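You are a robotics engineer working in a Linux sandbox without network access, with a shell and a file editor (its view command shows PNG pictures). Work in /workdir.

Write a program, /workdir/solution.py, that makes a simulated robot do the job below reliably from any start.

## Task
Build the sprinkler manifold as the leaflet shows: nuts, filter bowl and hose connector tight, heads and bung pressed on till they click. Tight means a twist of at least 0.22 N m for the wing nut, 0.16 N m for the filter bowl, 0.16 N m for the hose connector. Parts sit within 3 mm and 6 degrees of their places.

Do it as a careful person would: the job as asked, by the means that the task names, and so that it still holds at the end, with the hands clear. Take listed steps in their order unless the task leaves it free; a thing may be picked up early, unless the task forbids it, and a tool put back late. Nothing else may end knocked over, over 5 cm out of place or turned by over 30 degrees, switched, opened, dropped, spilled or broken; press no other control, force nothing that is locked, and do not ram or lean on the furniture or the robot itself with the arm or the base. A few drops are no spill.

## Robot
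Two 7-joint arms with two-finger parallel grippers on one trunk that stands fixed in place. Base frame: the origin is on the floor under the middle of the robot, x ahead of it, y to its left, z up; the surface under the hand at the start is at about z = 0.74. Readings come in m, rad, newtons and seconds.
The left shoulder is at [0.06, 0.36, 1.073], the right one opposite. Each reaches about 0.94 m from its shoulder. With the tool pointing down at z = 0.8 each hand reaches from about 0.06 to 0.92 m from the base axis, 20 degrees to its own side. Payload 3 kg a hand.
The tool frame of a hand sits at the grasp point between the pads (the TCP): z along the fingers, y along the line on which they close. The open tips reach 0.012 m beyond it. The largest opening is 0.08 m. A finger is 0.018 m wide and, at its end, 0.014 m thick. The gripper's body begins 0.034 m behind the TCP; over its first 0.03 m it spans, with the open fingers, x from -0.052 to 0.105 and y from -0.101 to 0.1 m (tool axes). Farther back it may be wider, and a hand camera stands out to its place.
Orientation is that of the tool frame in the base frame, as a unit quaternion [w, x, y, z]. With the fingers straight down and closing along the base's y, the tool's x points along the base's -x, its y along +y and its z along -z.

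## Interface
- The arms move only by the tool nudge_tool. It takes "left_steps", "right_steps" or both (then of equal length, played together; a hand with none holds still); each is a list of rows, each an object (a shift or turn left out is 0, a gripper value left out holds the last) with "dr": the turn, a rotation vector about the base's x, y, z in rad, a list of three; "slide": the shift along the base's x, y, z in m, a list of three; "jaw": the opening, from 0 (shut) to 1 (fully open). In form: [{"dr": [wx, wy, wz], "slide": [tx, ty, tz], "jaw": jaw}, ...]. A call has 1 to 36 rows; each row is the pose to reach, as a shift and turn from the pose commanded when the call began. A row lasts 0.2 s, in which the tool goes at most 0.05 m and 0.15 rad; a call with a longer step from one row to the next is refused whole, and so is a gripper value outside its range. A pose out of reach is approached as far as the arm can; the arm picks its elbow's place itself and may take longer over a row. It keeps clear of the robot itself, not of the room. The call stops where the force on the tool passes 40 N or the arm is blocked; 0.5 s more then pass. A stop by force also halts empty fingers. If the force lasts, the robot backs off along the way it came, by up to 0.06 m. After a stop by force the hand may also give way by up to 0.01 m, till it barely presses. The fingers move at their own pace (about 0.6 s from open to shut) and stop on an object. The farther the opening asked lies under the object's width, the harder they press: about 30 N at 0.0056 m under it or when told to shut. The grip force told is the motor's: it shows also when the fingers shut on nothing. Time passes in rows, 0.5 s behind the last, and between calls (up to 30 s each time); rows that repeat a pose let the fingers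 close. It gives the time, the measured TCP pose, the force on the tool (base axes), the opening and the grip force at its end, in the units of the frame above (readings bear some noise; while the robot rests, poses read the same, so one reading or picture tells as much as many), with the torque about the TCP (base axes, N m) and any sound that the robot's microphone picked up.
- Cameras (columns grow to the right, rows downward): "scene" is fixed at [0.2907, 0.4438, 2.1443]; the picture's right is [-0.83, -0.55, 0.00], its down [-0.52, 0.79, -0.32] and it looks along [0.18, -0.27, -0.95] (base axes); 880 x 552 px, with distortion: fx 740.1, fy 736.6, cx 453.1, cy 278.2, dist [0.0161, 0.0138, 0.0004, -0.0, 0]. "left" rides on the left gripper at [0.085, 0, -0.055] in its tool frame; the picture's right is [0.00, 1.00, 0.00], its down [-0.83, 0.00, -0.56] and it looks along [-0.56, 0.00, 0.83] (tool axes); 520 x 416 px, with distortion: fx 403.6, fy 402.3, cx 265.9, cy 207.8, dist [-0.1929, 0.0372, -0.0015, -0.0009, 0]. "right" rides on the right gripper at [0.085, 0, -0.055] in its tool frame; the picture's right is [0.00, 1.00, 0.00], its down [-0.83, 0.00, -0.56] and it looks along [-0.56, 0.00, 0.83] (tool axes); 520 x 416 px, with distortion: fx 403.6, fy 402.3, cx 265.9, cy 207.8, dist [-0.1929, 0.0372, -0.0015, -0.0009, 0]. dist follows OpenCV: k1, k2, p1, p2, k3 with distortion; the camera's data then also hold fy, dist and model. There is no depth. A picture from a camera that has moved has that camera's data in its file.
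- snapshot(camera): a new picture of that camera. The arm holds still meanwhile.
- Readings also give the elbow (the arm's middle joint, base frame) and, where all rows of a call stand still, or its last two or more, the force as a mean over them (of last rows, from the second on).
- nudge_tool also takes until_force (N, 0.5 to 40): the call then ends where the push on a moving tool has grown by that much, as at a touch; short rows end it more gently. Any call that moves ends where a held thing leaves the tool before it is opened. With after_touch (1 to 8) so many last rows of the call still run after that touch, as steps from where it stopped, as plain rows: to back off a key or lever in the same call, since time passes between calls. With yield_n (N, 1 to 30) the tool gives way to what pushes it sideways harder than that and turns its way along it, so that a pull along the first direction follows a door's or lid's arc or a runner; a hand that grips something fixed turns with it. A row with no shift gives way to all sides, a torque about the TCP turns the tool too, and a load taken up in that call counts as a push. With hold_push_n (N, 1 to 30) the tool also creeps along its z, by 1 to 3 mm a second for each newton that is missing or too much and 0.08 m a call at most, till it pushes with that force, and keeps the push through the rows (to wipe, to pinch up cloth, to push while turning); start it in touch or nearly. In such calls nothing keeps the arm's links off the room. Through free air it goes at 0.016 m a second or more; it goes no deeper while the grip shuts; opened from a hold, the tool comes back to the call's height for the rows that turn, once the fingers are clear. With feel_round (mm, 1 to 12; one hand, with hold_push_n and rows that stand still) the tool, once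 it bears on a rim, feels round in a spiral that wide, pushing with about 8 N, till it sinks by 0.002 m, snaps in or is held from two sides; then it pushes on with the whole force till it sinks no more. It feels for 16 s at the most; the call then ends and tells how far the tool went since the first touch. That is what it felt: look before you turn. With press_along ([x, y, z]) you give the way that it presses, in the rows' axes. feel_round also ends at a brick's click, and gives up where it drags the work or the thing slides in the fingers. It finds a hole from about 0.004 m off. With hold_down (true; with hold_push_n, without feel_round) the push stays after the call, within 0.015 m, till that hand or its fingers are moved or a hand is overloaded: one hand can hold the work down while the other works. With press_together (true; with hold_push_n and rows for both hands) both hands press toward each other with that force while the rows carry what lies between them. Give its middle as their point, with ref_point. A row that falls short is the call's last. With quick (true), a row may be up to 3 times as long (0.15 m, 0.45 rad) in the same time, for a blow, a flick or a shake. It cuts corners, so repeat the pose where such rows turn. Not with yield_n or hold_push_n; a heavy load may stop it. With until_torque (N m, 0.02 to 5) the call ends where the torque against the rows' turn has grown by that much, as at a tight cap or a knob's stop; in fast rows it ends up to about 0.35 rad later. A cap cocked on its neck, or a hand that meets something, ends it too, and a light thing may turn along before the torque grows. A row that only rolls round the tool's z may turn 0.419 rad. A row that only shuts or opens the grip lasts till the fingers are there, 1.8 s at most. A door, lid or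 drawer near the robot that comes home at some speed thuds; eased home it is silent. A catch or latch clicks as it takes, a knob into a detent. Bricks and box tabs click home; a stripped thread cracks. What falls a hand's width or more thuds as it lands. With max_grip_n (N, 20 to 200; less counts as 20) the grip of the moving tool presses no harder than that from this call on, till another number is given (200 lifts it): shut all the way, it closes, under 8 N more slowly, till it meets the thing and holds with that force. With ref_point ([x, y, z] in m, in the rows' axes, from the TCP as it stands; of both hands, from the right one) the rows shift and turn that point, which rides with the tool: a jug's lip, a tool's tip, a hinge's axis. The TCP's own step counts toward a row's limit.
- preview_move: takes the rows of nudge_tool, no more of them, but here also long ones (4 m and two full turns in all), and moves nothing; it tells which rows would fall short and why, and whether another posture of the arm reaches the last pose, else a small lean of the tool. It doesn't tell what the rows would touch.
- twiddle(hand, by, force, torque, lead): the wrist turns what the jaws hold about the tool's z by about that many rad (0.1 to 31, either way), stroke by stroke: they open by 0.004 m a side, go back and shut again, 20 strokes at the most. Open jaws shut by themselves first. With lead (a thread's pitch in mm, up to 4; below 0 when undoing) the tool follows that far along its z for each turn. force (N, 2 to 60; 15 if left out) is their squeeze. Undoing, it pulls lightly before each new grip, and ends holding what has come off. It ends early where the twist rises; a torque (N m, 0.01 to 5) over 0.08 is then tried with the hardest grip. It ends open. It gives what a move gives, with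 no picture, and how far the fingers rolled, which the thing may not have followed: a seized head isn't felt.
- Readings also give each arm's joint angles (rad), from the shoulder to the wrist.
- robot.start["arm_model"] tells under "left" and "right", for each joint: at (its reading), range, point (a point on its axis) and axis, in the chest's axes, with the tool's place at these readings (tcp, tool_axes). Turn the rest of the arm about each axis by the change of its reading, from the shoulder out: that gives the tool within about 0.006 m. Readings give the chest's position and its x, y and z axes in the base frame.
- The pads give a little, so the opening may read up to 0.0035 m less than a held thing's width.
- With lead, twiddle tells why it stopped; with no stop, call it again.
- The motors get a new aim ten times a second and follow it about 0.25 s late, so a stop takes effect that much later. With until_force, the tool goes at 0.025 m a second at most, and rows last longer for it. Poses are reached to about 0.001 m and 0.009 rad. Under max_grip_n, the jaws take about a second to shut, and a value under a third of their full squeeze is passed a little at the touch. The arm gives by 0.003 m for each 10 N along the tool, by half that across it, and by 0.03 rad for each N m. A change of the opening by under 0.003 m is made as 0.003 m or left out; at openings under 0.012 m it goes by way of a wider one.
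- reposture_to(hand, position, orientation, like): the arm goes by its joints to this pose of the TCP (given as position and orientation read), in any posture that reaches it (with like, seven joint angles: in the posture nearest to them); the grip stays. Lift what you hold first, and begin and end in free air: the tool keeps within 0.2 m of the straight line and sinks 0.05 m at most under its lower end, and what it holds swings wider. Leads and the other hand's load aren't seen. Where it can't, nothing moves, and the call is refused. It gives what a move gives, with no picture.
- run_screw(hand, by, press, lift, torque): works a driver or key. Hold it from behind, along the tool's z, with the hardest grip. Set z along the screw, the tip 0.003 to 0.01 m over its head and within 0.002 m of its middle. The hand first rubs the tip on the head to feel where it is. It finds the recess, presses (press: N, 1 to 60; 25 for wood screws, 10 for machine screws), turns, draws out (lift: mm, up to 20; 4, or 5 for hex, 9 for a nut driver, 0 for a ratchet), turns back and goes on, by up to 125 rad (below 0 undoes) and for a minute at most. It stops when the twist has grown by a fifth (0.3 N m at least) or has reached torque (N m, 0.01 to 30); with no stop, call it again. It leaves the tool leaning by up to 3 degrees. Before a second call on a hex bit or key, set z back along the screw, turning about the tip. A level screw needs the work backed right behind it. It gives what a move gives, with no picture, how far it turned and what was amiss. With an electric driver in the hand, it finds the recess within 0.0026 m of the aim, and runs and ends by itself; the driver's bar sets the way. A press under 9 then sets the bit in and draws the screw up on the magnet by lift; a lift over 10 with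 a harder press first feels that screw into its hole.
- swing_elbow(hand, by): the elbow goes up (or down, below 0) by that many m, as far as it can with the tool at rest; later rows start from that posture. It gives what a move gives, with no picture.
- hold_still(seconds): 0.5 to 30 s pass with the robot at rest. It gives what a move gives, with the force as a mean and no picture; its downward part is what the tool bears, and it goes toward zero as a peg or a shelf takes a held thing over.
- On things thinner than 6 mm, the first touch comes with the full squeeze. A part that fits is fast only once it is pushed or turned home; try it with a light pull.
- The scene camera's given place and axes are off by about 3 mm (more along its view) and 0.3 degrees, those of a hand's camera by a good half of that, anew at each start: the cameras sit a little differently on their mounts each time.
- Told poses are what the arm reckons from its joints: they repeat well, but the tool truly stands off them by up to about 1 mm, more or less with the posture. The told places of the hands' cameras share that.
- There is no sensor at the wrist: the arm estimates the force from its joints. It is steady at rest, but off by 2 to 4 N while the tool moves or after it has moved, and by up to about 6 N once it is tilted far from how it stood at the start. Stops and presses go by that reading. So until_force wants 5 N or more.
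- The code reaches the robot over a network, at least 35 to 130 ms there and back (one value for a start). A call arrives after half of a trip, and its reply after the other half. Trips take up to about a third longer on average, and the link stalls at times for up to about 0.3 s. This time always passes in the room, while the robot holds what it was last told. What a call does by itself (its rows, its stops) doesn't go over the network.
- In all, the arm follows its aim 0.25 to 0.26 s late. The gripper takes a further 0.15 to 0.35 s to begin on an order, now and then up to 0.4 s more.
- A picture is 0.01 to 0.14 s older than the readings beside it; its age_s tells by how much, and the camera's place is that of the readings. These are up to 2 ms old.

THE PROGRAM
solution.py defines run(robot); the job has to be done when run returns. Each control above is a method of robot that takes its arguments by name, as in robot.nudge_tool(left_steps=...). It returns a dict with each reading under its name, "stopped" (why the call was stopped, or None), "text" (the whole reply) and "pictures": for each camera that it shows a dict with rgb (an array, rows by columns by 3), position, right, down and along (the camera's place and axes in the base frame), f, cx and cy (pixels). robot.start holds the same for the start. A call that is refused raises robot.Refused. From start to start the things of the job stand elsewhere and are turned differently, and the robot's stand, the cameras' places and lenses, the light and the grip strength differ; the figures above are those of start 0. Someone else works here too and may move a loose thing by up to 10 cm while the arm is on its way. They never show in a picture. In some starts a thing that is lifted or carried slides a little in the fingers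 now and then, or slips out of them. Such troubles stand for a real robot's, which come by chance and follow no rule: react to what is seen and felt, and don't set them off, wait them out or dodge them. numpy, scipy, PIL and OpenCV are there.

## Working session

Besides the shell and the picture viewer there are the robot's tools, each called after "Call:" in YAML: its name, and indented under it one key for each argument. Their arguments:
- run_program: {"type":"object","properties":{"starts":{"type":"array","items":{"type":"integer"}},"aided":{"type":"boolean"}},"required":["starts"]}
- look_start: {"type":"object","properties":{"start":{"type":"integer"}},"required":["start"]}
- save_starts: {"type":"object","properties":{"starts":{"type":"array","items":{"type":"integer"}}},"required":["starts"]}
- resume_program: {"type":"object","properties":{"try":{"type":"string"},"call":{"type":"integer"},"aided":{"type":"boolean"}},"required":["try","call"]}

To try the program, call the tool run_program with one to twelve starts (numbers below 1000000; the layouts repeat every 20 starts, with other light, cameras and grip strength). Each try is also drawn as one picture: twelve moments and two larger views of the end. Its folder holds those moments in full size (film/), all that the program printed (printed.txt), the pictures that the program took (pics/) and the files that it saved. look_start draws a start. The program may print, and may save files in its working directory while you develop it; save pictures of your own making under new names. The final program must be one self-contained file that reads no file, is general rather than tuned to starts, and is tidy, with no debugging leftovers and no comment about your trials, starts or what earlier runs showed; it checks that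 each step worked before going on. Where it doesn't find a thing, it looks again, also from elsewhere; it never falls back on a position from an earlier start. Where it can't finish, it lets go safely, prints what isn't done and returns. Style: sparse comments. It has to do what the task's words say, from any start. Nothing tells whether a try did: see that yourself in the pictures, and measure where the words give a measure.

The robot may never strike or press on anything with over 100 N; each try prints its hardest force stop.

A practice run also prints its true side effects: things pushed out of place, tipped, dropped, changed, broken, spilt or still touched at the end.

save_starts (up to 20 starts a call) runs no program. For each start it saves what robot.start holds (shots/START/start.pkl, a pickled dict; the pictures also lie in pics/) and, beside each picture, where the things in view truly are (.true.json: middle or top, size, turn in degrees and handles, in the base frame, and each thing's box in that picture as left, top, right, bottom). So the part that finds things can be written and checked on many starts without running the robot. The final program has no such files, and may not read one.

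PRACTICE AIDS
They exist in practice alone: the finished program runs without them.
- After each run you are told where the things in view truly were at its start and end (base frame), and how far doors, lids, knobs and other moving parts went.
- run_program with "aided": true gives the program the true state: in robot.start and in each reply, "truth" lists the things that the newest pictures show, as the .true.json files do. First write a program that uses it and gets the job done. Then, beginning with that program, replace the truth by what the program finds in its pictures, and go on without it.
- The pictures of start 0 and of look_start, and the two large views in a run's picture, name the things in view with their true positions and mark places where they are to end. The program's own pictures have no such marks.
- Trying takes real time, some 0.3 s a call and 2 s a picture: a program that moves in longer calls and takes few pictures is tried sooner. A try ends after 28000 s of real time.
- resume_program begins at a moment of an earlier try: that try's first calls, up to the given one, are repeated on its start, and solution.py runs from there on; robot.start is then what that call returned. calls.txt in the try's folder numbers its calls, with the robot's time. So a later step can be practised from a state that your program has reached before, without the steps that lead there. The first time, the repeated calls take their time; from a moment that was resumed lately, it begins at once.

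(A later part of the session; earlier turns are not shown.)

```bash
cd /workdir && cat src/c_sight.py src/d_find.py
```

```text
# ---------------------------------------------------------------- pictures and model fits

def twisted(pose, twist, pivot):
    R = turn(twist[3:])
    return Pose(R @ (pose.p - pivot) + pivot + twist[:3], R @ pose.R)


def freedom(slide=(0, 0, 0), spin=(0, 0, 0), axes=np.eye(3)):
    """Rows of twists, each as large as its motion is uncertain (mm and degrees)."""
    rows = np.kron(np.eye(2), axes.T) * np.r_[np.array(slide) * MM, np.radians(spin)][:, None]
    return rows[norm(rows) > 0]


def hinged(twists, thing, point):
    """The same turns, but about a point of a thing instead of its centre."""
    return np.hstack([np.cross(twists[:, 3:], thing.centre - thing.pose(point)), twists[:, 3:]])


def covered(points, eye, things, margin):
    hidden = np.zeros(len(points), bool)
    for thing in things:
        back = thing.pose.inverse()
        hidden |= thing.shape.hides(back(points), back(eye), margin)
    return hidden


class Shot:
    def __init__(self, picture, mount=Pose(), blinds=()):
        axes = np.column_stack([picture[key] for key in ("right", "down", "along")])
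        self.told = Pose(picture["position"], Rotation.from_matrix(axes).as_matrix())
        self.pose = self.told * mount
        self.K = np.array([[picture["f"], 0, picture["cx"]], [0, picture["fy"], picture["cy"]], [0, 0, 1]])
        self.dist = np.array(picture["dist"], float)
        self.rgb = np.ascontiguousarray(picture["rgb"])
        self.size = self.rgb.shape[1::-1]
        self.blinds = list(blinds)
        soft = cv2.GaussianBlur(np.sqrt(self.rgb.astype(np.float32) + 4), (0, 0), 0.7)
        self.slopes = [cv2.Scharr(soft, -1, dx, 1 - dx) / 32 for dx in (1, 0)]
        self.bench, self.colours = None, {}

    def project(self, points):
        local = self.pose.inverse()(points)
        xy = local[..., :2] / np.maximum(local[..., 2:], 0.005)
        xy = xy / np.maximum(1, norm(xy)[..., None] / 1.3)
        x, y = xy[..., 0], xy[..., 1]
        k1, k2, p1, p2, k3 = self.dist
        r = x * x + y * y
        gain = 1 + r * (k1 + r * (k2 + r * k3))
        bent = [x * gain + 2 * p1 * x * y + p2 * (r + 2 * x * x), y * gain + p1 * (r + 2 * y * y) + 2 * p2 * x * y]
        return np.stack(bent, -1) * np.diag(self.K)[:2] + self.K[:2, 2]

    def rays(self, pixels):
        xy = cv2.undistortPoints(np.array(pixels, float).reshape(-1, 1, 2), self.K, self.dist)[:, 0]
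        return (np.c_[xy, np.ones(len(xy))] @ self.pose.R.T).reshape(np.shape(pixels)[:-1] + (3,))

    def ground(self, pixels, z):
        rays = self.rays(pixels)
        return self.pose.p + rays * (z - self.pose.p[2]) / np.minimum(rays[..., 2:], -0.01)

    def inside(self, pixels, border=2):
        return ((pixels >= border) & (pixels < np.array(self.size) - 1 - border)).all(-1)

    def faces(self, thing):
        corners = thing.pose(thing.shape.corners[::3])
        return self.inside(self.project(corners)).any() and self.pose.inverse()(corners)[:, 2].min() > 0.02

    def clear(self, points, things):
        return ~(covered(points, self.pose.p, things, -0.3 * MM) | covered(points, self.pose.p, self.blinds, MM))

    def shows(self, thing, others):
        """The share of a thing's visible surface that has its colour, and the share of its front that is visible."""
        points = thing.pose(thing.shape.skin)
        points = points[~covered(points, self.pose.p, [thing], -0.3 * MM)]
        pixels = self.project(points)
        keep = self.inside(pixels) & self.clear(points, others)
        columns, rows = pixels[keep].round().astype(int).T
        inner = cv2.erode(self.draw([thing]).astype(np.uint8), np.ones((3, 3)))[rows, columns] > 0
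        return self.colours[thing.colour][rows, columns][inner].sum() / max(1, inner.sum()), keep.mean()

    def draw(self, things, grow=0, corner=0, size=None):
        mask = np.zeros((self.size if size is None else size)[::-1], np.uint8)
        for thing in things:
            pixels = (16 * (self.project(thing.pose(thing.shape.corners)) - corner)).round().astype(np.int32)
            for piece in np.split(pixels, np.cumsum([len(piece) for piece in thing.shape.pieces])[:-1]):
                cv2.fillConvexPoly(mask, cv2.convexHull(piece), 1, shift=4)
        return (cv2.dilate(mask, np.ones((2 * grow + 1,) * 2, np.uint8)) if grow else mask) > 0

    def contour(self, thing, others):
        """Visible edge points of a thing: in space, in the picture, and their normals there."""
        points, ways = thing.shape.outline(thing.pose.inverse()(self.pose.p))
        points, ways = thing.pose(points), ways @ thing.pose.R.T
        keep = self.inside(self.project(points), 3)
        points, ways = points[keep], ways[keep]
        keep = self.clear(points, [thing, *others])
        points, ways = points[keep], ways[keep]
        pixels = self.project(points)
        return points, pixels, unit(self.project(points + ways * 1e-4) - pixels)[:, ::-1] * [1, -1]

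    def edginess(self, pixels, normals, offsets):
        spots = (pixels[:, None] + normals[:, None] * offsets[:, None]).astype(np.float32)
        gx, gy = (cv2.remap(g, spots, None, cv2.INTER_CUBIC, borderMode=cv2.BORDER_CONSTANT) for g in self.slopes)
        nx, ny = normals[:, 0, None, None], normals[:, 1, None, None]
        across = norm(gx * nx + gy * ny)
        strength = across - 0.6 * norm(gx * ny - gy * nx) - 0.5 * gaussian_filter1d(across, 7, axis=1)
        return np.maximum(strength, 0)

    def shifts(self, points, normals, twists, pivot):
        """How far each twist moves each point along its normal, in pixels."""
        moves = twists[:, None, :3] + np.cross(twists[:, None, 3:], points - pivot)
        return (((self.project(points + moves * 0.01) - self.project(points)) * normals).sum(-1) / 0.01).T


def align(strength, offsets, J, before, noise=2.0):
    """The step that brings contour points onto edges, and how well they then lie there."""
    step = np.zeros(J.shape[1])
    peak = strength / (strength.max(1, keepdims=True) + 0.12)
    if offsets[-1] > 3:
        n, some = min(3, len(step) - 1), np.arange(0, len(J), len(J) // 200 + 1)
        span = np.minimum(offsets[-1] / np.maximum(np.abs(J[:, :n]).max(0), 1e-6), 4)
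        grids = [np.linspace(-1, 1, count) for count in (21, 21, 11)[:n]]
        trials = np.stack(np.meshgrid(*grids), -1).reshape(-1, n) * span
        cells = ((trials @ J[some, :n].T - offsets[0]) * 2).round().astype(int).clip(0, len(offsets) - 1)
        votes = gaussian_filter1d(peak, 2, axis=1)[some, cells].mean(1)
        step[:n] = trials[np.argmax(votes - 0.002 * ((trials + before[:n]) ** 2).sum(1))]
    for width in (2.0, 1.6, 1.3, 1.1, 1.0, 0.9, 0.8, 0.8, 0.8, 0.8):
        weights = peak ** 2 * np.exp(-0.5 * ((offsets - (J @ step)[:, None]) / width) ** 2)
        total = weights.sum(1) + 1e-9
        trust = total / (total + 0.5) / noise ** 2
        step = np.linalg.solve((J.T * trust) @ J + np.eye(len(step)), (J.T * trust) @ (weights @ offsets / total) - before)
    cells = ((J @ step - offsets[0]) * 2).round().astype(int).clip(0, len(offsets) - 1)
    found = strength[np.arange(len(J)), cells]
    return step, found / (found + 0.1)


def fit(thing, shots, twists, others=(), reach=(8, 3, 3)):
    """Moves a thing within its freedom till its edges lie on those seen; returns pose and score.

    A small thing may also swell a little, so that its size is not taken for its distance.
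    """
    pivot, total, score = thing.centre, np.zeros(len(twists)), 0.0
    pose, swell = thing.pose, 0.03 * (thing.shape.radius < 0.08)
    for pixels_off in reach:
        offsets = np.arange(-pixels_off, pixels_off + 0.1, 0.5)
        strengths, Js = [], []
        for shot in shots:
            points, pixels, normals = shot.contour(thing.at(pose), others)
            if len(points):
                outward = ((pixels - shot.project(pose(thing.shape.middle))) * normals).sum(1)
                strengths.append(shot.edginess(pixels, normals, offsets))
                Js.append(np.c_[shot.shifts(points, normals, twists, pivot), swell * outward])
        count = sum(map(len, Js))
        if count < 12:
            return thing.pose, 0.0
        step, found = align(np.vstack(strengths), offsets, np.vstack(Js), np.r_[total, 0], max(2, count ** 0.5 / 4))
        total, score = total + step[:-1], found.mean()
        pose = twisted(thing.pose, total @ twists, pivot)
    return pose, score


def calibrate(shots, things, others, mount):
    """Finds how a hand camera sits from pictures taken with the wrist turned; also moves the things."""
    lens = freedom((1.7, 1.7, 2.2), (0.17, 0.17, 0.17))
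    loose = freedom((5, 5, 0), (0, 0, 2))
    starts, pivots = [t.pose for t in things], [t.centre for t in things]
    total, scores = np.zeros(6 + 3 * len(things)), []
    total[:6] = np.r_[mount.p, rotvec(mount.R)] / np.diag(lens)
    for pixels_off in (7, 5, 3, 3, 3):
        offsets = np.arange(-pixels_off, pixels_off + 0.1, 0.5)
        strengths, Js = [], []
        for shot in shots:
            for k, thing in enumerate(things):
                points, pixels, normals = shot.contour(thing, [t for t in [*things, *others] if t is not thing])
                if len(points):
                    J = np.zeros((len(points), len(total)))
                    J[:, :6] = -shot.shifts(points, normals, lens @ np.kron(np.eye(2), shot.told.R.T), shot.told.p)
                    J[:, 6 + 3 * k:9 + 3 * k] = shot.shifts(points, normals, loose, pivots[k])
                    strengths.append(shot.edginess(pixels, normals, offsets))
                    Js.append(J)
        step, found = align(np.vstack(strengths), offsets, np.vstack(Js), total)
        scores = [part.mean() for part in np.split(found, np.cumsum([len(J) for J in Js])[:-1])]
        total = total + step
        mount = twisted(Pose(), total[:6] @ lens, np.zeros(3))
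        for shot in shots:
            shot.pose = shot.told * mount
        for k, thing in enumerate(things):
            thing.pose = twisted(starts[k], total[6 + 3 * k:9 + 3 * k] @ loose, pivots[k])
    return mount, min(scores)


# ---------------------------------------------------------------- finding things

def unclipped(rgb, mat):
    """Restores the channels in which the mat is overexposed from its blue."""
    lost = (rgb > WHITE) & ((rgb[..., 2:] < WHITE) | (mat[2] > 0.96 * WHITE))
    return np.where(lost, np.maximum(rgb, rgb[..., 2:] * mat / mat[2]), rgb)


def colour_classes(rgb, mat):
    """Sorts pixels by their tint and lightness against the mat's."""
    tone = np.log(rgb / mat)
    light, red, blue = tone[..., 1], tone[..., 0] - tone[..., 1], tone[..., 2] - tone[..., 1]
    plain = (blue < 0.33) & (np.abs(red) < 0.22)
    neutral, dull = plain & (blue - red > 0.075), plain & (blue - red > -0.12)
    orange = (red > 0.27) & (blue < -0.2) & (red - blue > 0.58)
    around = cv2.medianBlur(np.uint8(np.clip(128 + 100 * light[::4, ::4], 0, 255)), 25)
    shaded = dull & (light < cv2.resize(around / 100 - 1.28, light.shape[::-1]) - 0.22)
    black = (dull & (light < -0.85)) | (neutral & (light < -0.7))
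    doubtful = (neutral | (shaded & (blue - red > -0.05))) & (light > -1.0)
    return dict(red=(red > 0.38) & (red + blue > 0.4), green=(red < -0.22) & (blue < -0.1),
                blue=(red < -0.15) & (blue > 0.33), orange=orange,
                yellow=(red + blue < -0.1) & (np.abs(red) < 0.24),
                brown=(red + 0.7 * blue > 0.08) & (red < 0.42) & (light < -0.25) & ~orange,
                wood=(red > 0.06) & (red < 0.3) & (blue < 0),
                pale=(neutral | (shaded & (blue - red > 0.035))) & (light > -1.0),
                black=black, doubtful=doubtful, dim=black | doubtful)


MISTAKEN_FOR = dict(pale=("pale", "black", "brown", "blue"), dim=("pale", "black", "brown", "blue", "wood"),
                    black=("pale", "black", "brown", "wood"), brown=("wood", "orange", "red"), wood=("brown", "orange"))


class Clues:
    """What a picture says of where a thing of some colour may be, given the things that are known."""

    def __init__(self, shot, colour, known):
        self.shot = shot
        blind = shot.draw(shot.blinds, 3) | ~shot.bench
        similar = MISTAKEN_FOR.get(colour, ())
        self.mine = shot.colours[colour] & ~blind & ~shot.draw([t for t in known if t.colour in (None, *similar)], 2)
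        self.other = ~(self.mine | blind | shot.draw(known, 2) | (shot.colours["doubtful"] & bool(similar)))

    def window(self, thing, spare):
        """The thing's outline in a window round it, and the picture's clues there."""
        pixels = self.shot.project(thing.pose(thing.shape.corners))
        border = int(spare * np.ptp(pixels, axis=0).min()) + 2
        low, high = pixels.min(0).astype(int) - border, pixels.max(0).astype(int) + border + 1
        clues = np.zeros((2, *(high - low)[::-1]), bool)
        (left, top), (right, bottom) = np.clip([low, high], 0, self.shot.size)
        if left < right and top < bottom:
            for copy, whole in zip(clues, (self.mine, self.other)):
                copy[top - low[1]:bottom - low[1], left - low[0]:right - low[0]] = whole[top:bottom, left:right]
        return self.shot.draw([thing], 0, low, high - low), *clues, border

    def count(self, thing):
        """Pixels of its colour and of others within its outline, of its colour just outside, and in all."""
        if not self.shot.faces(thing):
            return np.zeros(4)
        inside, mine, other, border = self.window(thing, 0.25)
        near = cv2.dilate(inside.astype(np.uint8), np.ones((2 * border - 1,) * 2, np.uint8)) > 0
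        return np.array([(inside & mine).sum(), (inside & other).sum(), (near & ~inside & mine).sum(), inside.sum()])

    def slide(self, thing):
        """Shifts a thing to where its outline covers the most of its colour; also tells how much that is."""
        inside, mine, other, border = self.window(thing, 0.6)
        pattern = inside[border:-border, border:-border].astype(np.float32)
        votes = cv2.matchTemplate(mine.astype(np.float32) - other, pattern, cv2.TM_CCORR)
        shifts = np.stack(np.meshgrid(*[np.arange(-border, border + 1)] * 2), -1).reshape(-1, 2)
        shift = shifts[np.argmax(votes.ravel() - 0.02 * norm(shifts))]
        goal = self.shot.ground(self.shot.project(thing.centre) + shift, thing.centre[2])
        return votes.max(), thing.at(thing.pose.shifted(goal - thing.centre))

    def blobs(self, thing):
        """The middles of patches of its colour that are about as large as the thing."""
        _, _, stats, middles = cv2.connectedComponentsWithStats(self.mine.astype(np.uint8))
        areas, middles = stats[1:, 4], middles[1:]
        distance = norm(self.shot.ground(middles, MAT_Z + 0.02) - self.shot.pose.p) if len(areas) else 0
        areas = areas * (distance / self.shot.K[0, 0]) ** 2
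        a, b, c = np.sort(np.ptp(thing.shape.corners, axis=0))
        fitting = (areas > 0.2 * a * b) & (areas < 4 * b * c)
        return [(self, pixel, self.shot.ground(pixel, MAT_Z + 0.015)) for pixel in middles[fitting]]

    def cut(self, pixel):
        """How far out a pixel lies, where things are more likely cut off."""
        return np.abs(pixel / self.shot.size - (0.5, 0.42)).max()


def overlap(thing, clues):
    """How well outline and colour agree, and the largest share of the thing that a picture shows."""
    counts = np.array([c.count(thing) for c in clues])
    shares = counts / np.maximum(counts[:, 3:], 1)
    hit, missed, beside, _ = shares.sum(0)
    return hit / (hit + missed + beside + 0.05), (shares[:, 0] + shares[:, 1]).max()


def resting(thing, R, centre, support):
    z = support - ((thing.shape.corners - thing.shape.middle) @ R[2]).min()
    return thing.at(Pose(np.array([*centre[:2], z]) - R @ thing.shape.middle, R))


def settled(part):
    """A part as it comes to rest on the mat."""
    tilt = 0 if part.pose.tilt < 45 else 180 if part.pose.tilt > 145 else part.lying
    roll = about_z(19 * (part.shape is NUT and tilt == 90))
    return resting(part, attitude(part.pose.yaw, tilt) @ roll, part.centre, MAT_Z)


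def rests(thing):
    """The attitudes in which a thing may lie about."""
    if not isinstance(thing, Part):
        return attitude(range(-118, -60, 4), 0)
    if thing.shape is PIPE:
        return attitude(range(0, 360, 5), 0)
    ends = (0,) if thing.shape is SCREEN or thing.name.endswith("riser") else (0, 180)
    ways = [attitude([0] if thing.round else range(0, 180, 15), tilt) for tilt in ends]
    ways.append(attitude(range(0, 360, 15), thing.lying))
    if thing.shape is NUT:
        ways += [ways[-1] @ about_z(20), ways[-1] @ about_z(-20), attitude(range(0, 360, 15), 121)]
    return np.vstack(ways)


def refit(thing, shots, others, slide=3, spin=6, reach=(6, 3, 3), lift=0):
    """Fits the level place and the yaw of a resting thing, and how far a wing nut has rolled."""
    turning = thing.pose.tilt % 179.9 > 1 or not getattr(thing, "round", False)
    twists = freedom((slide, slide, 0), (0, 0, spin * turning))
    if thing.shape is NUT and abs(thing.pose.tilt - 90) < 1:
        twists = np.vstack([twists, freedom(spin=(0, 0, spin), axes=thing.pose.R)])
    pose, score = fit(thing, shots, np.vstack([twists, freedom((0, 0, lift))]), others, reach)
    return thing.at(pose), score


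def candidates(thing, clues, known, supports, near):
    """Scored guesses for a thing, one for each patch of its colour."""
    found, spent = [], []
    for c, pixel, place in sorted((blob for c in clues for blob in c.blobs(thing)), key=lambda blob: blob[0].cut(blob[1])):
        if near is not None and norm((place - near)[:2]) > 0.035 + thing.shape.radius:
            continue
        if any(c.shot.draw([guess], 3)[int(pixel[1]), int(pixel[0])] for guess in spent):
            continue
        guesses = []
        for R in rests(thing):
            rough = resting(thing, R, place, MAT_Z)
            rough = resting(thing, R, c.shot.ground(pixel, rough.centre[2]), MAT_Z)
            for support in supports(rough, 0.025):
                centre = c.shot.ground(pixel, rough.centre[2] + support - MAT_Z)
                guesses.append(c.slide(resting(thing, R, centre, support)))
        guesses.sort(key=lambda pair: -pair[0])
        guesses = [c.slide(guess)[1] for rank, (_, guess) in enumerate(guesses) if rank < 14 or
                   (guess.pose.tilt % 179.9 < 1 and getattr(thing, "round", False))]
        guesses = [guess for guess in guesses if np.isclose(supports(guess, 0.006), guess.bottom, atol=MM).any()]
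        guesses = sorted(((overlap(guess, clues)[0], guess) for guess in guesses), key=lambda pair: -pair[0])
        tried, scored = [], []
        for agreement, guess in guesses:
            if len(tried) < 5 and agreement > max(0.33, guesses[0][0] - 0.25) and not any(alike(guess, t) for t in tried):
                tried.append(guess)
                scored.append(judged(guess, clues, known))
        if scored:
            found.append(max(scored, key=lambda pair: pair[0]))
            spent += [found[-1][1]] * bool(found[-1][0] > 0.5)
    return found


def judged(guess, clues, known, **options):
    guess, edges = refit(guess, [c.shot for c in clues if c.shot.faces(guess)], known, **options)
    agreement, shown = overlap(guess, clues)
    return (agreement + edges) / 2 * min(1, shown / 0.6), guess


def alike(a, b):
    period = 180 if a.shape is NUT and a.pose.tilt % 179.9 < 1 else 360
    return (abs(a.centre[2] - b.centre[2]) < MM and norm(a.pose.R[2] - b.pose.R[2]) < 0.05
            and abs(wrap(a.pose.yaw - b.pose.yaw, period)) < np.degrees(0.011 / a.shape.radius))
```

```bash
cd /workdir && cat src/e_bench.py src/f_room.py src/g_arm.py
```

```text
# ---------------------------------------------------------------- what is known of the bench

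class Bench:
    def __init__(self):
        self.slab = Thing("slab", SLAB, None, "pale")
        self.block = Thing("riser block", BLOCK, None, "wood")
        self.frame = Pose([0.72, 0, MAT_Z], about_z(-90))
        self.parts = parts_in_order()
        self.pipe = self.parts[0]
        self.tints = {}

    def things(self, *but):
        things = [self.slab, self.block, *self.parts]
        if self.slab.pose:
            things.append(Thing("leaflet", LEAFLET, self.frame))
        return [thing for thing in things if thing.pose and thing.name not in [other.name for other in but]]

    def obstacles(self, *but):
        return self.things(*but) + [Thing("mat", MAT, self.frame), Thing("table", TABLE, self.frame)]

    def loose(self):
        return [part for part in self.parts if not part.mounted]

    def under(self, head):
        return next(part for part in self.parts if part.name.endswith("riser") and part.seat[0] == head.seat[0])

    def goal(self, part):
        base = self.slab.pose * Pose([0, 0, SLAB_TOP * MM])
        if part.shape is PIPE:
            return base
        if part.shape is HEAD and self.under(part).mounted:
            foot = self.under(part).pose(part.seat - self.under(part).seat)
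        else:
            foot = (base if part.shape is NUT else self.pipe.pose)(part.seat)
        return Pose(foot, about_z(base.yaw + 90))

    def see(self, camera, shot):
        """Adds colour classes to a shot, with the mat as the reference."""
        grid = np.stack(np.meshgrid(*[np.arange(1.5, n, 4) for n in shot.size]), -1)
        u, v, _ = cv2.resize(self.frame.inverse()(shot.ground(grid, TABLE_Z)), shot.size).transpose(2, 0, 1)
        shot.bench = (np.abs(u) < 0.62) & (v > (-0.208 if self.slab.pose else -0.3)) & (v < 0.45)
        soft = cv2.GaussianBlur(shot.rgb.astype(np.float32), (0, 0), 0.8) + 8
        bare = soft[(np.abs(u) < 0.43) & (np.abs(v) < 0.18) & ~shot.draw(self.things() + shot.blinds, 5)][::5]
        if camera in self.tints:
            bare = unclipped(bare, self.tints[camera])
            bare = bare[np.ptp(np.log(bare / self.tints[camera]), axis=1) < 0.09]
        else:
            sound = bare[bare.max(1) < WHITE]
            bare = unclipped(bare, np.median(sound[sound[:, 0] >= np.percentile(sound[:, 0], 85)], axis=0))
            bare = bare[bare[:, 1] >= np.median(bare[:, 1])]
        if len(bare) > 500 or camera not in self.tints:
            self.tints[camera] = np.median(bare[bare[:, 1] >= np.percentile(bare[:, 1], 20)], axis=0)
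        shot.colours = colour_classes(unclipped(soft, self.tints[camera]), self.tints[camera])
        return shot

    def astray(self, shots):
        """Loose parts that the shots should show but don't."""
        gone = []
        for part in (part for part in self.loose() if part.pose):
            views = [shot.shows(part, self.things(part)) for shot in shots if shot.faces(part)]
            views = [colour for colour, visible in views if visible > 0.7]
            if views and min(views) < 0.15:
                gone.append(part)
                note("  astray", part.name, views)  #DEV
        return gone

    def shift(self, old, new):
        """Moves the slab with all that is mounted on it, as one of these has moved."""
        change = Pose(new.p, about_z(new.yaw - old.yaw)) * Pose(-old.p)
        for thing in (self.slab, *(part for part in self.parts if part.mounted)):
            thing.pose = change * thing.pose

    def refind(self, thing, shots):
        """The pose of the slab or the block, found anew if it is not where it was."""
        seen = [shot for shot in shots if shot.faces(thing)]
        if refit(thing, seen, self.things(thing), 1, 0.5, (3, 3))[1] > 0.5:
            return thing.pose
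        guesses = self.guesses(thing, shots)
        note("  refind", thing.name, [(round(float(s), 2), (g.pose.p - thing.pose.p) * 1000) for s, g in guesses[:1]])  #DEV
        return guesses[0][1].pose if guesses and guesses[0][0] > 0.5 else thing.pose

    def strangers(self, shots, near):
        """Whether the shots agree that something unknown lies near a place."""
        places = []
        for shot in shots:
            odd = np.any([shot.colours[part.colour] for part in self.parts[1:]], axis=0) & shot.bench
            odd &= ~shot.draw(self.things() + shot.blinds, 9)
            _, _, stats, middles = cv2.connectedComponentsWithStats(cv2.erode(odd.astype(np.uint8), np.ones((3, 3))))
            for area, place in zip(stats[1:, 4], shot.ground(middles, MAT_Z + 0.01)[1:]):
                if area * (norm(place - shot.pose.p) / shot.K[0, 0]) ** 2 > 110e-6 and norm(place - near) < 0.13:
                    places.append(place)
        if places: note("  strangers", self.frame.inverse()(places) * 1000)  #DEV
        return bool(places)

    def supports(self, thing, doubt):
        """Heights on which a thing may rest, when its place is known to within some doubt."""
        if not isinstance(thing, Part):
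            return [MAT_Z]
        sunk = thing.name.endswith("riser") and thing.pose.tilt < 1
        heights = []
        for pose, half, top in ((self.block.pose, (0.085, 0.025), 6 if sunk else 24),
                                (self.slab.pose, (0.17, 0.055), SLAB_TOP), (self.frame, (0.45, 1), 0)):
            beyond = (np.abs(pose.inverse()(thing.centre)[:2]) - half).max() if pose else 1
            if beyond < doubt:
                heights.append(MAT_Z + top * MM)
            if beyond < -doubt:
                return heights
        return heights + [TABLE_Z]

    def find(self, wanted, shots, least=0.5):
        """Places the wanted things that the shots show, the surest first."""
        for bar in (0.7, 0.62, least):
            missing = [thing for thing in wanted if not thing.pose]
            guesses, taken = [], []
            for shape, colour in dict.fromkeys((thing.shape, thing.colour) for thing in missing):
                kin = [thing for thing in missing if thing.shape is shape and thing.colour == colour]
                guesses += [(score, guess, kin) for score, guess in self.guesses(kin[0], shots)]
            for score, guess, kin in sorted(guesses, key=lambda entry: -entry[0]):
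                free = [thing for thing in kin if not thing.pose]
                if score > (bar if taken else least) and free and not any(same_patch(guess, t, shots) for t in taken):
                    free[0].pose = guess.pose
                    free[0].score = score  #DEV
                    taken.append(free[0])
            if not taken:
                break

    def guesses(self, thing, shots, near=None, colour=None):
        known = self.things(thing)
        clues = [Clues(shot, colour or thing.colour, known) for shot in shots]
        found = candidates(thing, clues, known, self.supports, near)
        if thing.name.endswith("riser") and self.block.pose:
            for hole in self.block.pose([(x, 0, 6 * MM) for x in (-0.06, 0, 0.06)]):
                if near is None or norm((hole - near)[:2]) < 0.03:
                    found.append(judged(thing.at(Pose(hole)), clues, known))
        return sorted(found, key=lambda pair: -pair[0])


def same_patch(a, b, shots):
    if norm(a.centre - b.centre) > a.shape.radius + b.shape.radius + 0.03:
        return False
    masks = [(shot.draw([a]), shot.draw([b])) for shot in shots if shot.faces(a) and shot.faces(b)]
    return bool(masks) and min((m & n).sum() / max(1, min(m.sum(), n.sum())) for m, n in masks) > 0.45


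# ---------------------------------------------------------------- room for the hand

class Relief:
    """Heights of things round a place, widened by each of some margins (mm)."""

    def __init__(self, things, centre, half=0.2, cell=MM, margins=(1, 2, 3, 5, 8)):
        self.origin, self.cell = np.array(centre[:2]) - half, cell
        count = int(2 * half / cell)
        top = np.zeros((count, count), np.float32)
        for thing in things:
            for piece, planes in zip(thing.shape.pieces, thing.shape.planes):
                cells = (thing.pose(piece)[:, :2] - self.origin) / cell
                (i, j), (k, m) = np.clip([cells.min(0) - 1, cells.max(0) + 2], 0, count).astype(int)
                xy = np.stack(np.mgrid[i:k, j:m], -1) * cell + self.origin
                normals = planes[:, :3] @ thing.pose.R.T
                side = xy @ normals[:, :2].T + planes[:, 3] - normals @ thing.pose.p - norm(normals[:, :2]) * cell / 2
                rise = np.where(np.abs(normals[:, 2]) < 1e-6, 1e-6, normals[:, 2])
                upper, lower = (-side / rise)[..., rise > 0].min(-1), (-side / rise)[..., rise < 0].max(-1)
                upper = np.minimum(upper, thing.pose(piece)[:, 2].max())
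                top[i:k, j:m] = np.maximum(top[i:k, j:m], np.where(upper >= lower, upper, 0))
        self.tops = {}
        for margin in margins:
            width = 2 * round(margin * MM / cell) + 1
            self.tops[margin] = cv2.dilate(top, cv2.getStructuringElement(cv2.MORPH_ELLIPSE, (width, width)))

    def gaps(self, points, margin):
        cells = ((points[..., :2] - self.origin) / self.cell + 0.5).astype(int).clip(0, len(self.tops[margin]) - 1)
        return (points[..., 2] - self.tops[margin][cells[..., 0], cells[..., 1]]).min(-1)

    def room(self, points, rise):
        """For each cloud of points the widest margin it keeps sideways; rise is the share kept below."""
        room, left = np.zeros(len(points)), np.arange(len(points))
        for margin in self.tops:
            left = left[self.gaps(points[left], margin) > (0.6 + rise * margin) * MM]
            room[left] = margin
        return room


def overall_relief(things):
    return Relief(things, (0.7, 0), 0.8, 4 * MM, (12, 32, 64))


def placed(points, stances):
    axes = tool_axes(stances).transpose(0, 2, 1).astype(np.float32)
    return points.astype(np.float32) @ axes + stances[:, None, :3].astype(np.float32)


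def finger_skin(opening):
    return np.vstack([finger.pose(FINGER.skin) for finger in fingers(Pose(), opening)])


def pad_point(pitch, rise):
    """The middle of a pad at a height over its lowest corner, in the tool frame."""
    sin, cos = np.sin(np.radians(abs(pitch))) + 1e-6, np.cos(np.radians(pitch))
    rise = min(rise / MM, 9 * (sin + cos)) + 0.01
    inset = (min(18, rise / sin) + max(0, (rise - 18 * cos) / sin)) / 2
    return np.array([np.copysign(9 - inset, pitch) if inset < 9 else 0, 0, 12 - (rise - inset * sin) / cos]) * MM


# ---------------------------------------------------------------- arms

def stance_of(pose, near_yaw):
    lean = unit(pose.axis[:2]) * np.degrees(np.arccos(np.clip(-pose.R[2, 2], -1, 1)))
    upright = turn(np.radians([-lean[1], lean[0], 0])) @ pose.R
    return np.array([*pose.p, near_yaw + wrap(heading(upright[:, 1]) - 90 - near_yaw), *lean])


class Arm:
    def __init__(self, robot, side):
        self.robot, self.side = robot, side
        self.sign = 1 if side == "left" else -1
        model = robot.start["arm_model"][side]
        chest = Pose(robot.start["chest position"], np.array(robot.start["chest axes"]).T)
        self.q0, self.limits = np.array(model["at"]), np.array(model["range"])
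        self.points, self.axes = chest(model["point"]), unit(np.array(model["axis"]) @ chest.R.T)
        self.home = chest * Pose(model["tcp"], np.array(model["tool_axes"]).T)
        self.shoulder = self.points[0]
        self.mount = Pose()
        self.part = self.hold = self.grasp = None
        self.touching = self.parked = False
        self.read(robot.start)
        self.at, self.doubt = stance_of(self.pose, 0), 1.0

    def read(self, reply):
        w, x, y, z = reply[self.side + "_orientation"]
        self.pose = Pose(reply[self.side + "_position"], Rotation.from_quat([x, y, z, w]).as_matrix())
        self.opening = reply[self.side + "_opening"]
        self.force = np.array(reply[self.side + "_force"])
        self.torque = np.array(reply[self.side + "_ft_torque"])
        self.elbow = np.array(reply[self.side + "_elbow"])
        self.stopped = reply["stopped"] or ""
        self.snapped = any(sound in str(reply.get("heard", "")) for sound in ("snap", "click"))
        self.reply = reply  #DEV
        if reply.get("heard"): note("   heard", reply["heard"], reply["t"])  #DEV

    @property
    def load(self):
        return [self.part.at(self.pose * self.hold, self.grasp.shape)] if self.part else []

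    def bearing(self, p):
        return heading(np.asarray(p) - self.shoulder)

    def yaws(self, p, step, through=0.0):
        """The yaws within the wrist's range at a place."""
        middle = self.bearing(p) - 45 * self.sign
        yaws = through + step * np.arange(-720 // step, 720 // step)
        return yaws[np.abs(yaws - middle) < 165]

    def forward(self, q):
        n = len(q)
        R, t = np.tile(np.eye(3), (n, 1, 1)), np.zeros((n, 3))
        points, axes = np.zeros((n, 7, 3)), np.zeros((n, 7, 3))
        for j in range(7):
            points[:, j], axes[:, j] = R @ self.points[j] + t, R @ self.axes[j]
            R = R @ turn(np.outer(q[:, j] - self.q0[j], self.axes[j]))
            t = points[:, j] - R @ self.points[j]
        return R @ self.home.p + t, R @ self.home.R, points, axes

    def postures(self, stances):
        """How strained the elbow-up posture is for each stance (over 1: unusable), and points in the wrist."""
        p, goal = stances[:, :3], tool_axes(stances)
        swing = self.bearing(p - 0.2 * goal[:, :, 2])
        q = np.tile([0.0, 0.5, 0.0, 1.7, 0.0, 0.9, 0.0], (len(p), 1))
        q[:, 0] = np.radians(swing) * self.axes[0, 2]
        q[:, 6] = np.radians(stances[:, 3] - swing) * np.sign(self.axes[6, 2])
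        ease = np.array([1, 1, 0.15, 1, 1, 1, 1])
        for _ in range(20):
            tcp, R, points, axes = self.forward(q)
            error = np.hstack([p - tcp, 0.2 * rotvec(goal @ R.transpose(0, 2, 1))])
            J = np.concatenate([np.cross(axes, tcp[:, None] - points), 0.2 * axes], 2) * ease[:, None]
            step = (J @ np.linalg.solve(J.transpose(0, 2, 1) @ J + 2e-4 * np.eye(6), error[..., None]))[..., 0] * ease
            q += step / np.maximum(1, np.abs(step).max(1, keepdims=True) / 0.4)
            q[:, 3] = np.maximum(q[:, 3], 0.55)
        margin = np.minimum(q - self.limits[:, 0], self.limits[:, 1] - q).min(1)
        strain = np.max([norm(error) / MM, (0.5 - margin) / 0.36, (1.0 - q[:, 3]) / 0.3,
                         (0.75 - q[:, 5]) / 0.4, (np.abs(q[:, 4]) - 1.0) / 0.6], axis=0)
        wrist = points[:, 5]
        self.q = q  #DEV
        return strain, np.stack([p - 0.2 * goal[:, :, 2], wrist + 0.05 * axes[:, 5], wrist - 0.05 * axes[:, 5],
                                 0.7 * wrist + 0.3 * points[:, 3]], 1)

    def send(self, path, jaw=None, **options):
        """Rows count from the commanded pose, which is tracked here and corrected by the readings."""
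        turns = rotvec(tool_axes(path) @ tool_axes(self.at).T)
        rows = [{"slide": (s[:3] - self.at[:3]).tolist(), "dr": dr.tolist()} for s, dr in zip(path, turns)]
        if jaw is not None:
            rows[0]["jaw"] = float(np.clip(jaw / 0.08, 0, 1))
        self.parked = False
        self.read(self.robot.nudge_tool(**{self.side + "_steps": rows}, **options))
        nearest = path[np.argmin(np.abs(wrap(path[:, 3] - stance_of(self.pose, 0)[3])) + 0.001 * -np.arange(len(path)))]
        measured = stance_of(self.pose, nearest[3])
        error = measured - path[-1]
        if not self.stopped and not self.touching and (norm(error[:3]) > 0.008 or norm(error[3:]) > 4):
            self.stopped = "it fell short"
        if self.stopped or "hold_push_n" in options:
            self.at, self.doubt = measured, 1.0
        else:
            share = 0 if self.touching else self.doubt / (self.doubt + 1)
            self.at, self.doubt = path[-1] + share * error, self.doubt * (1 - share) + 0.03
        if "left the tool" in self.stopped and self.part:
            raise Trouble(f"the {self.part.name} slipped out of the hand")

    def move(self, *stations, jaw=None, step=0.03, angle=7.5, **options):
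        """Goes through the stations; returns whether a touch or a twist that was asked for stopped it."""
        path = between([self.at, *stations], step, angle)
        for first in range(0, len(path), 36):
            rows = path[first:first + 36]
            self.send(rows, jaw, **options)
            if self.stopped == "it fell short" and len(between([self.at, rows[-1]], 0.005, 3)) < 6:
                self.send(between([self.at, rows[-1]], 0.005, 3), **options)
            if "asked" in self.stopped:
                return True
            if self.stopped:
                note("  STOP", self.reply["text"][:300], self.at, rows[-1])  #DEV
                raise Trouble(f"the {self.side} arm was stopped: {self.stopped}")
        return False

    def rise(self, by, **options):
        return self.move(moved(self.at, by * UP), **options)

    def roll(self, yaw):
        self.move(np.r_[self.at[:3], yaw, self.at[4:]], angle=20)

    def jaws(self, opening, **options):
        self.send(self.at[None], opening, **options)

    def let_go(self, opening):
        self.part = self.hold = None
        self.jaws(opening)
        self.touching = False
```

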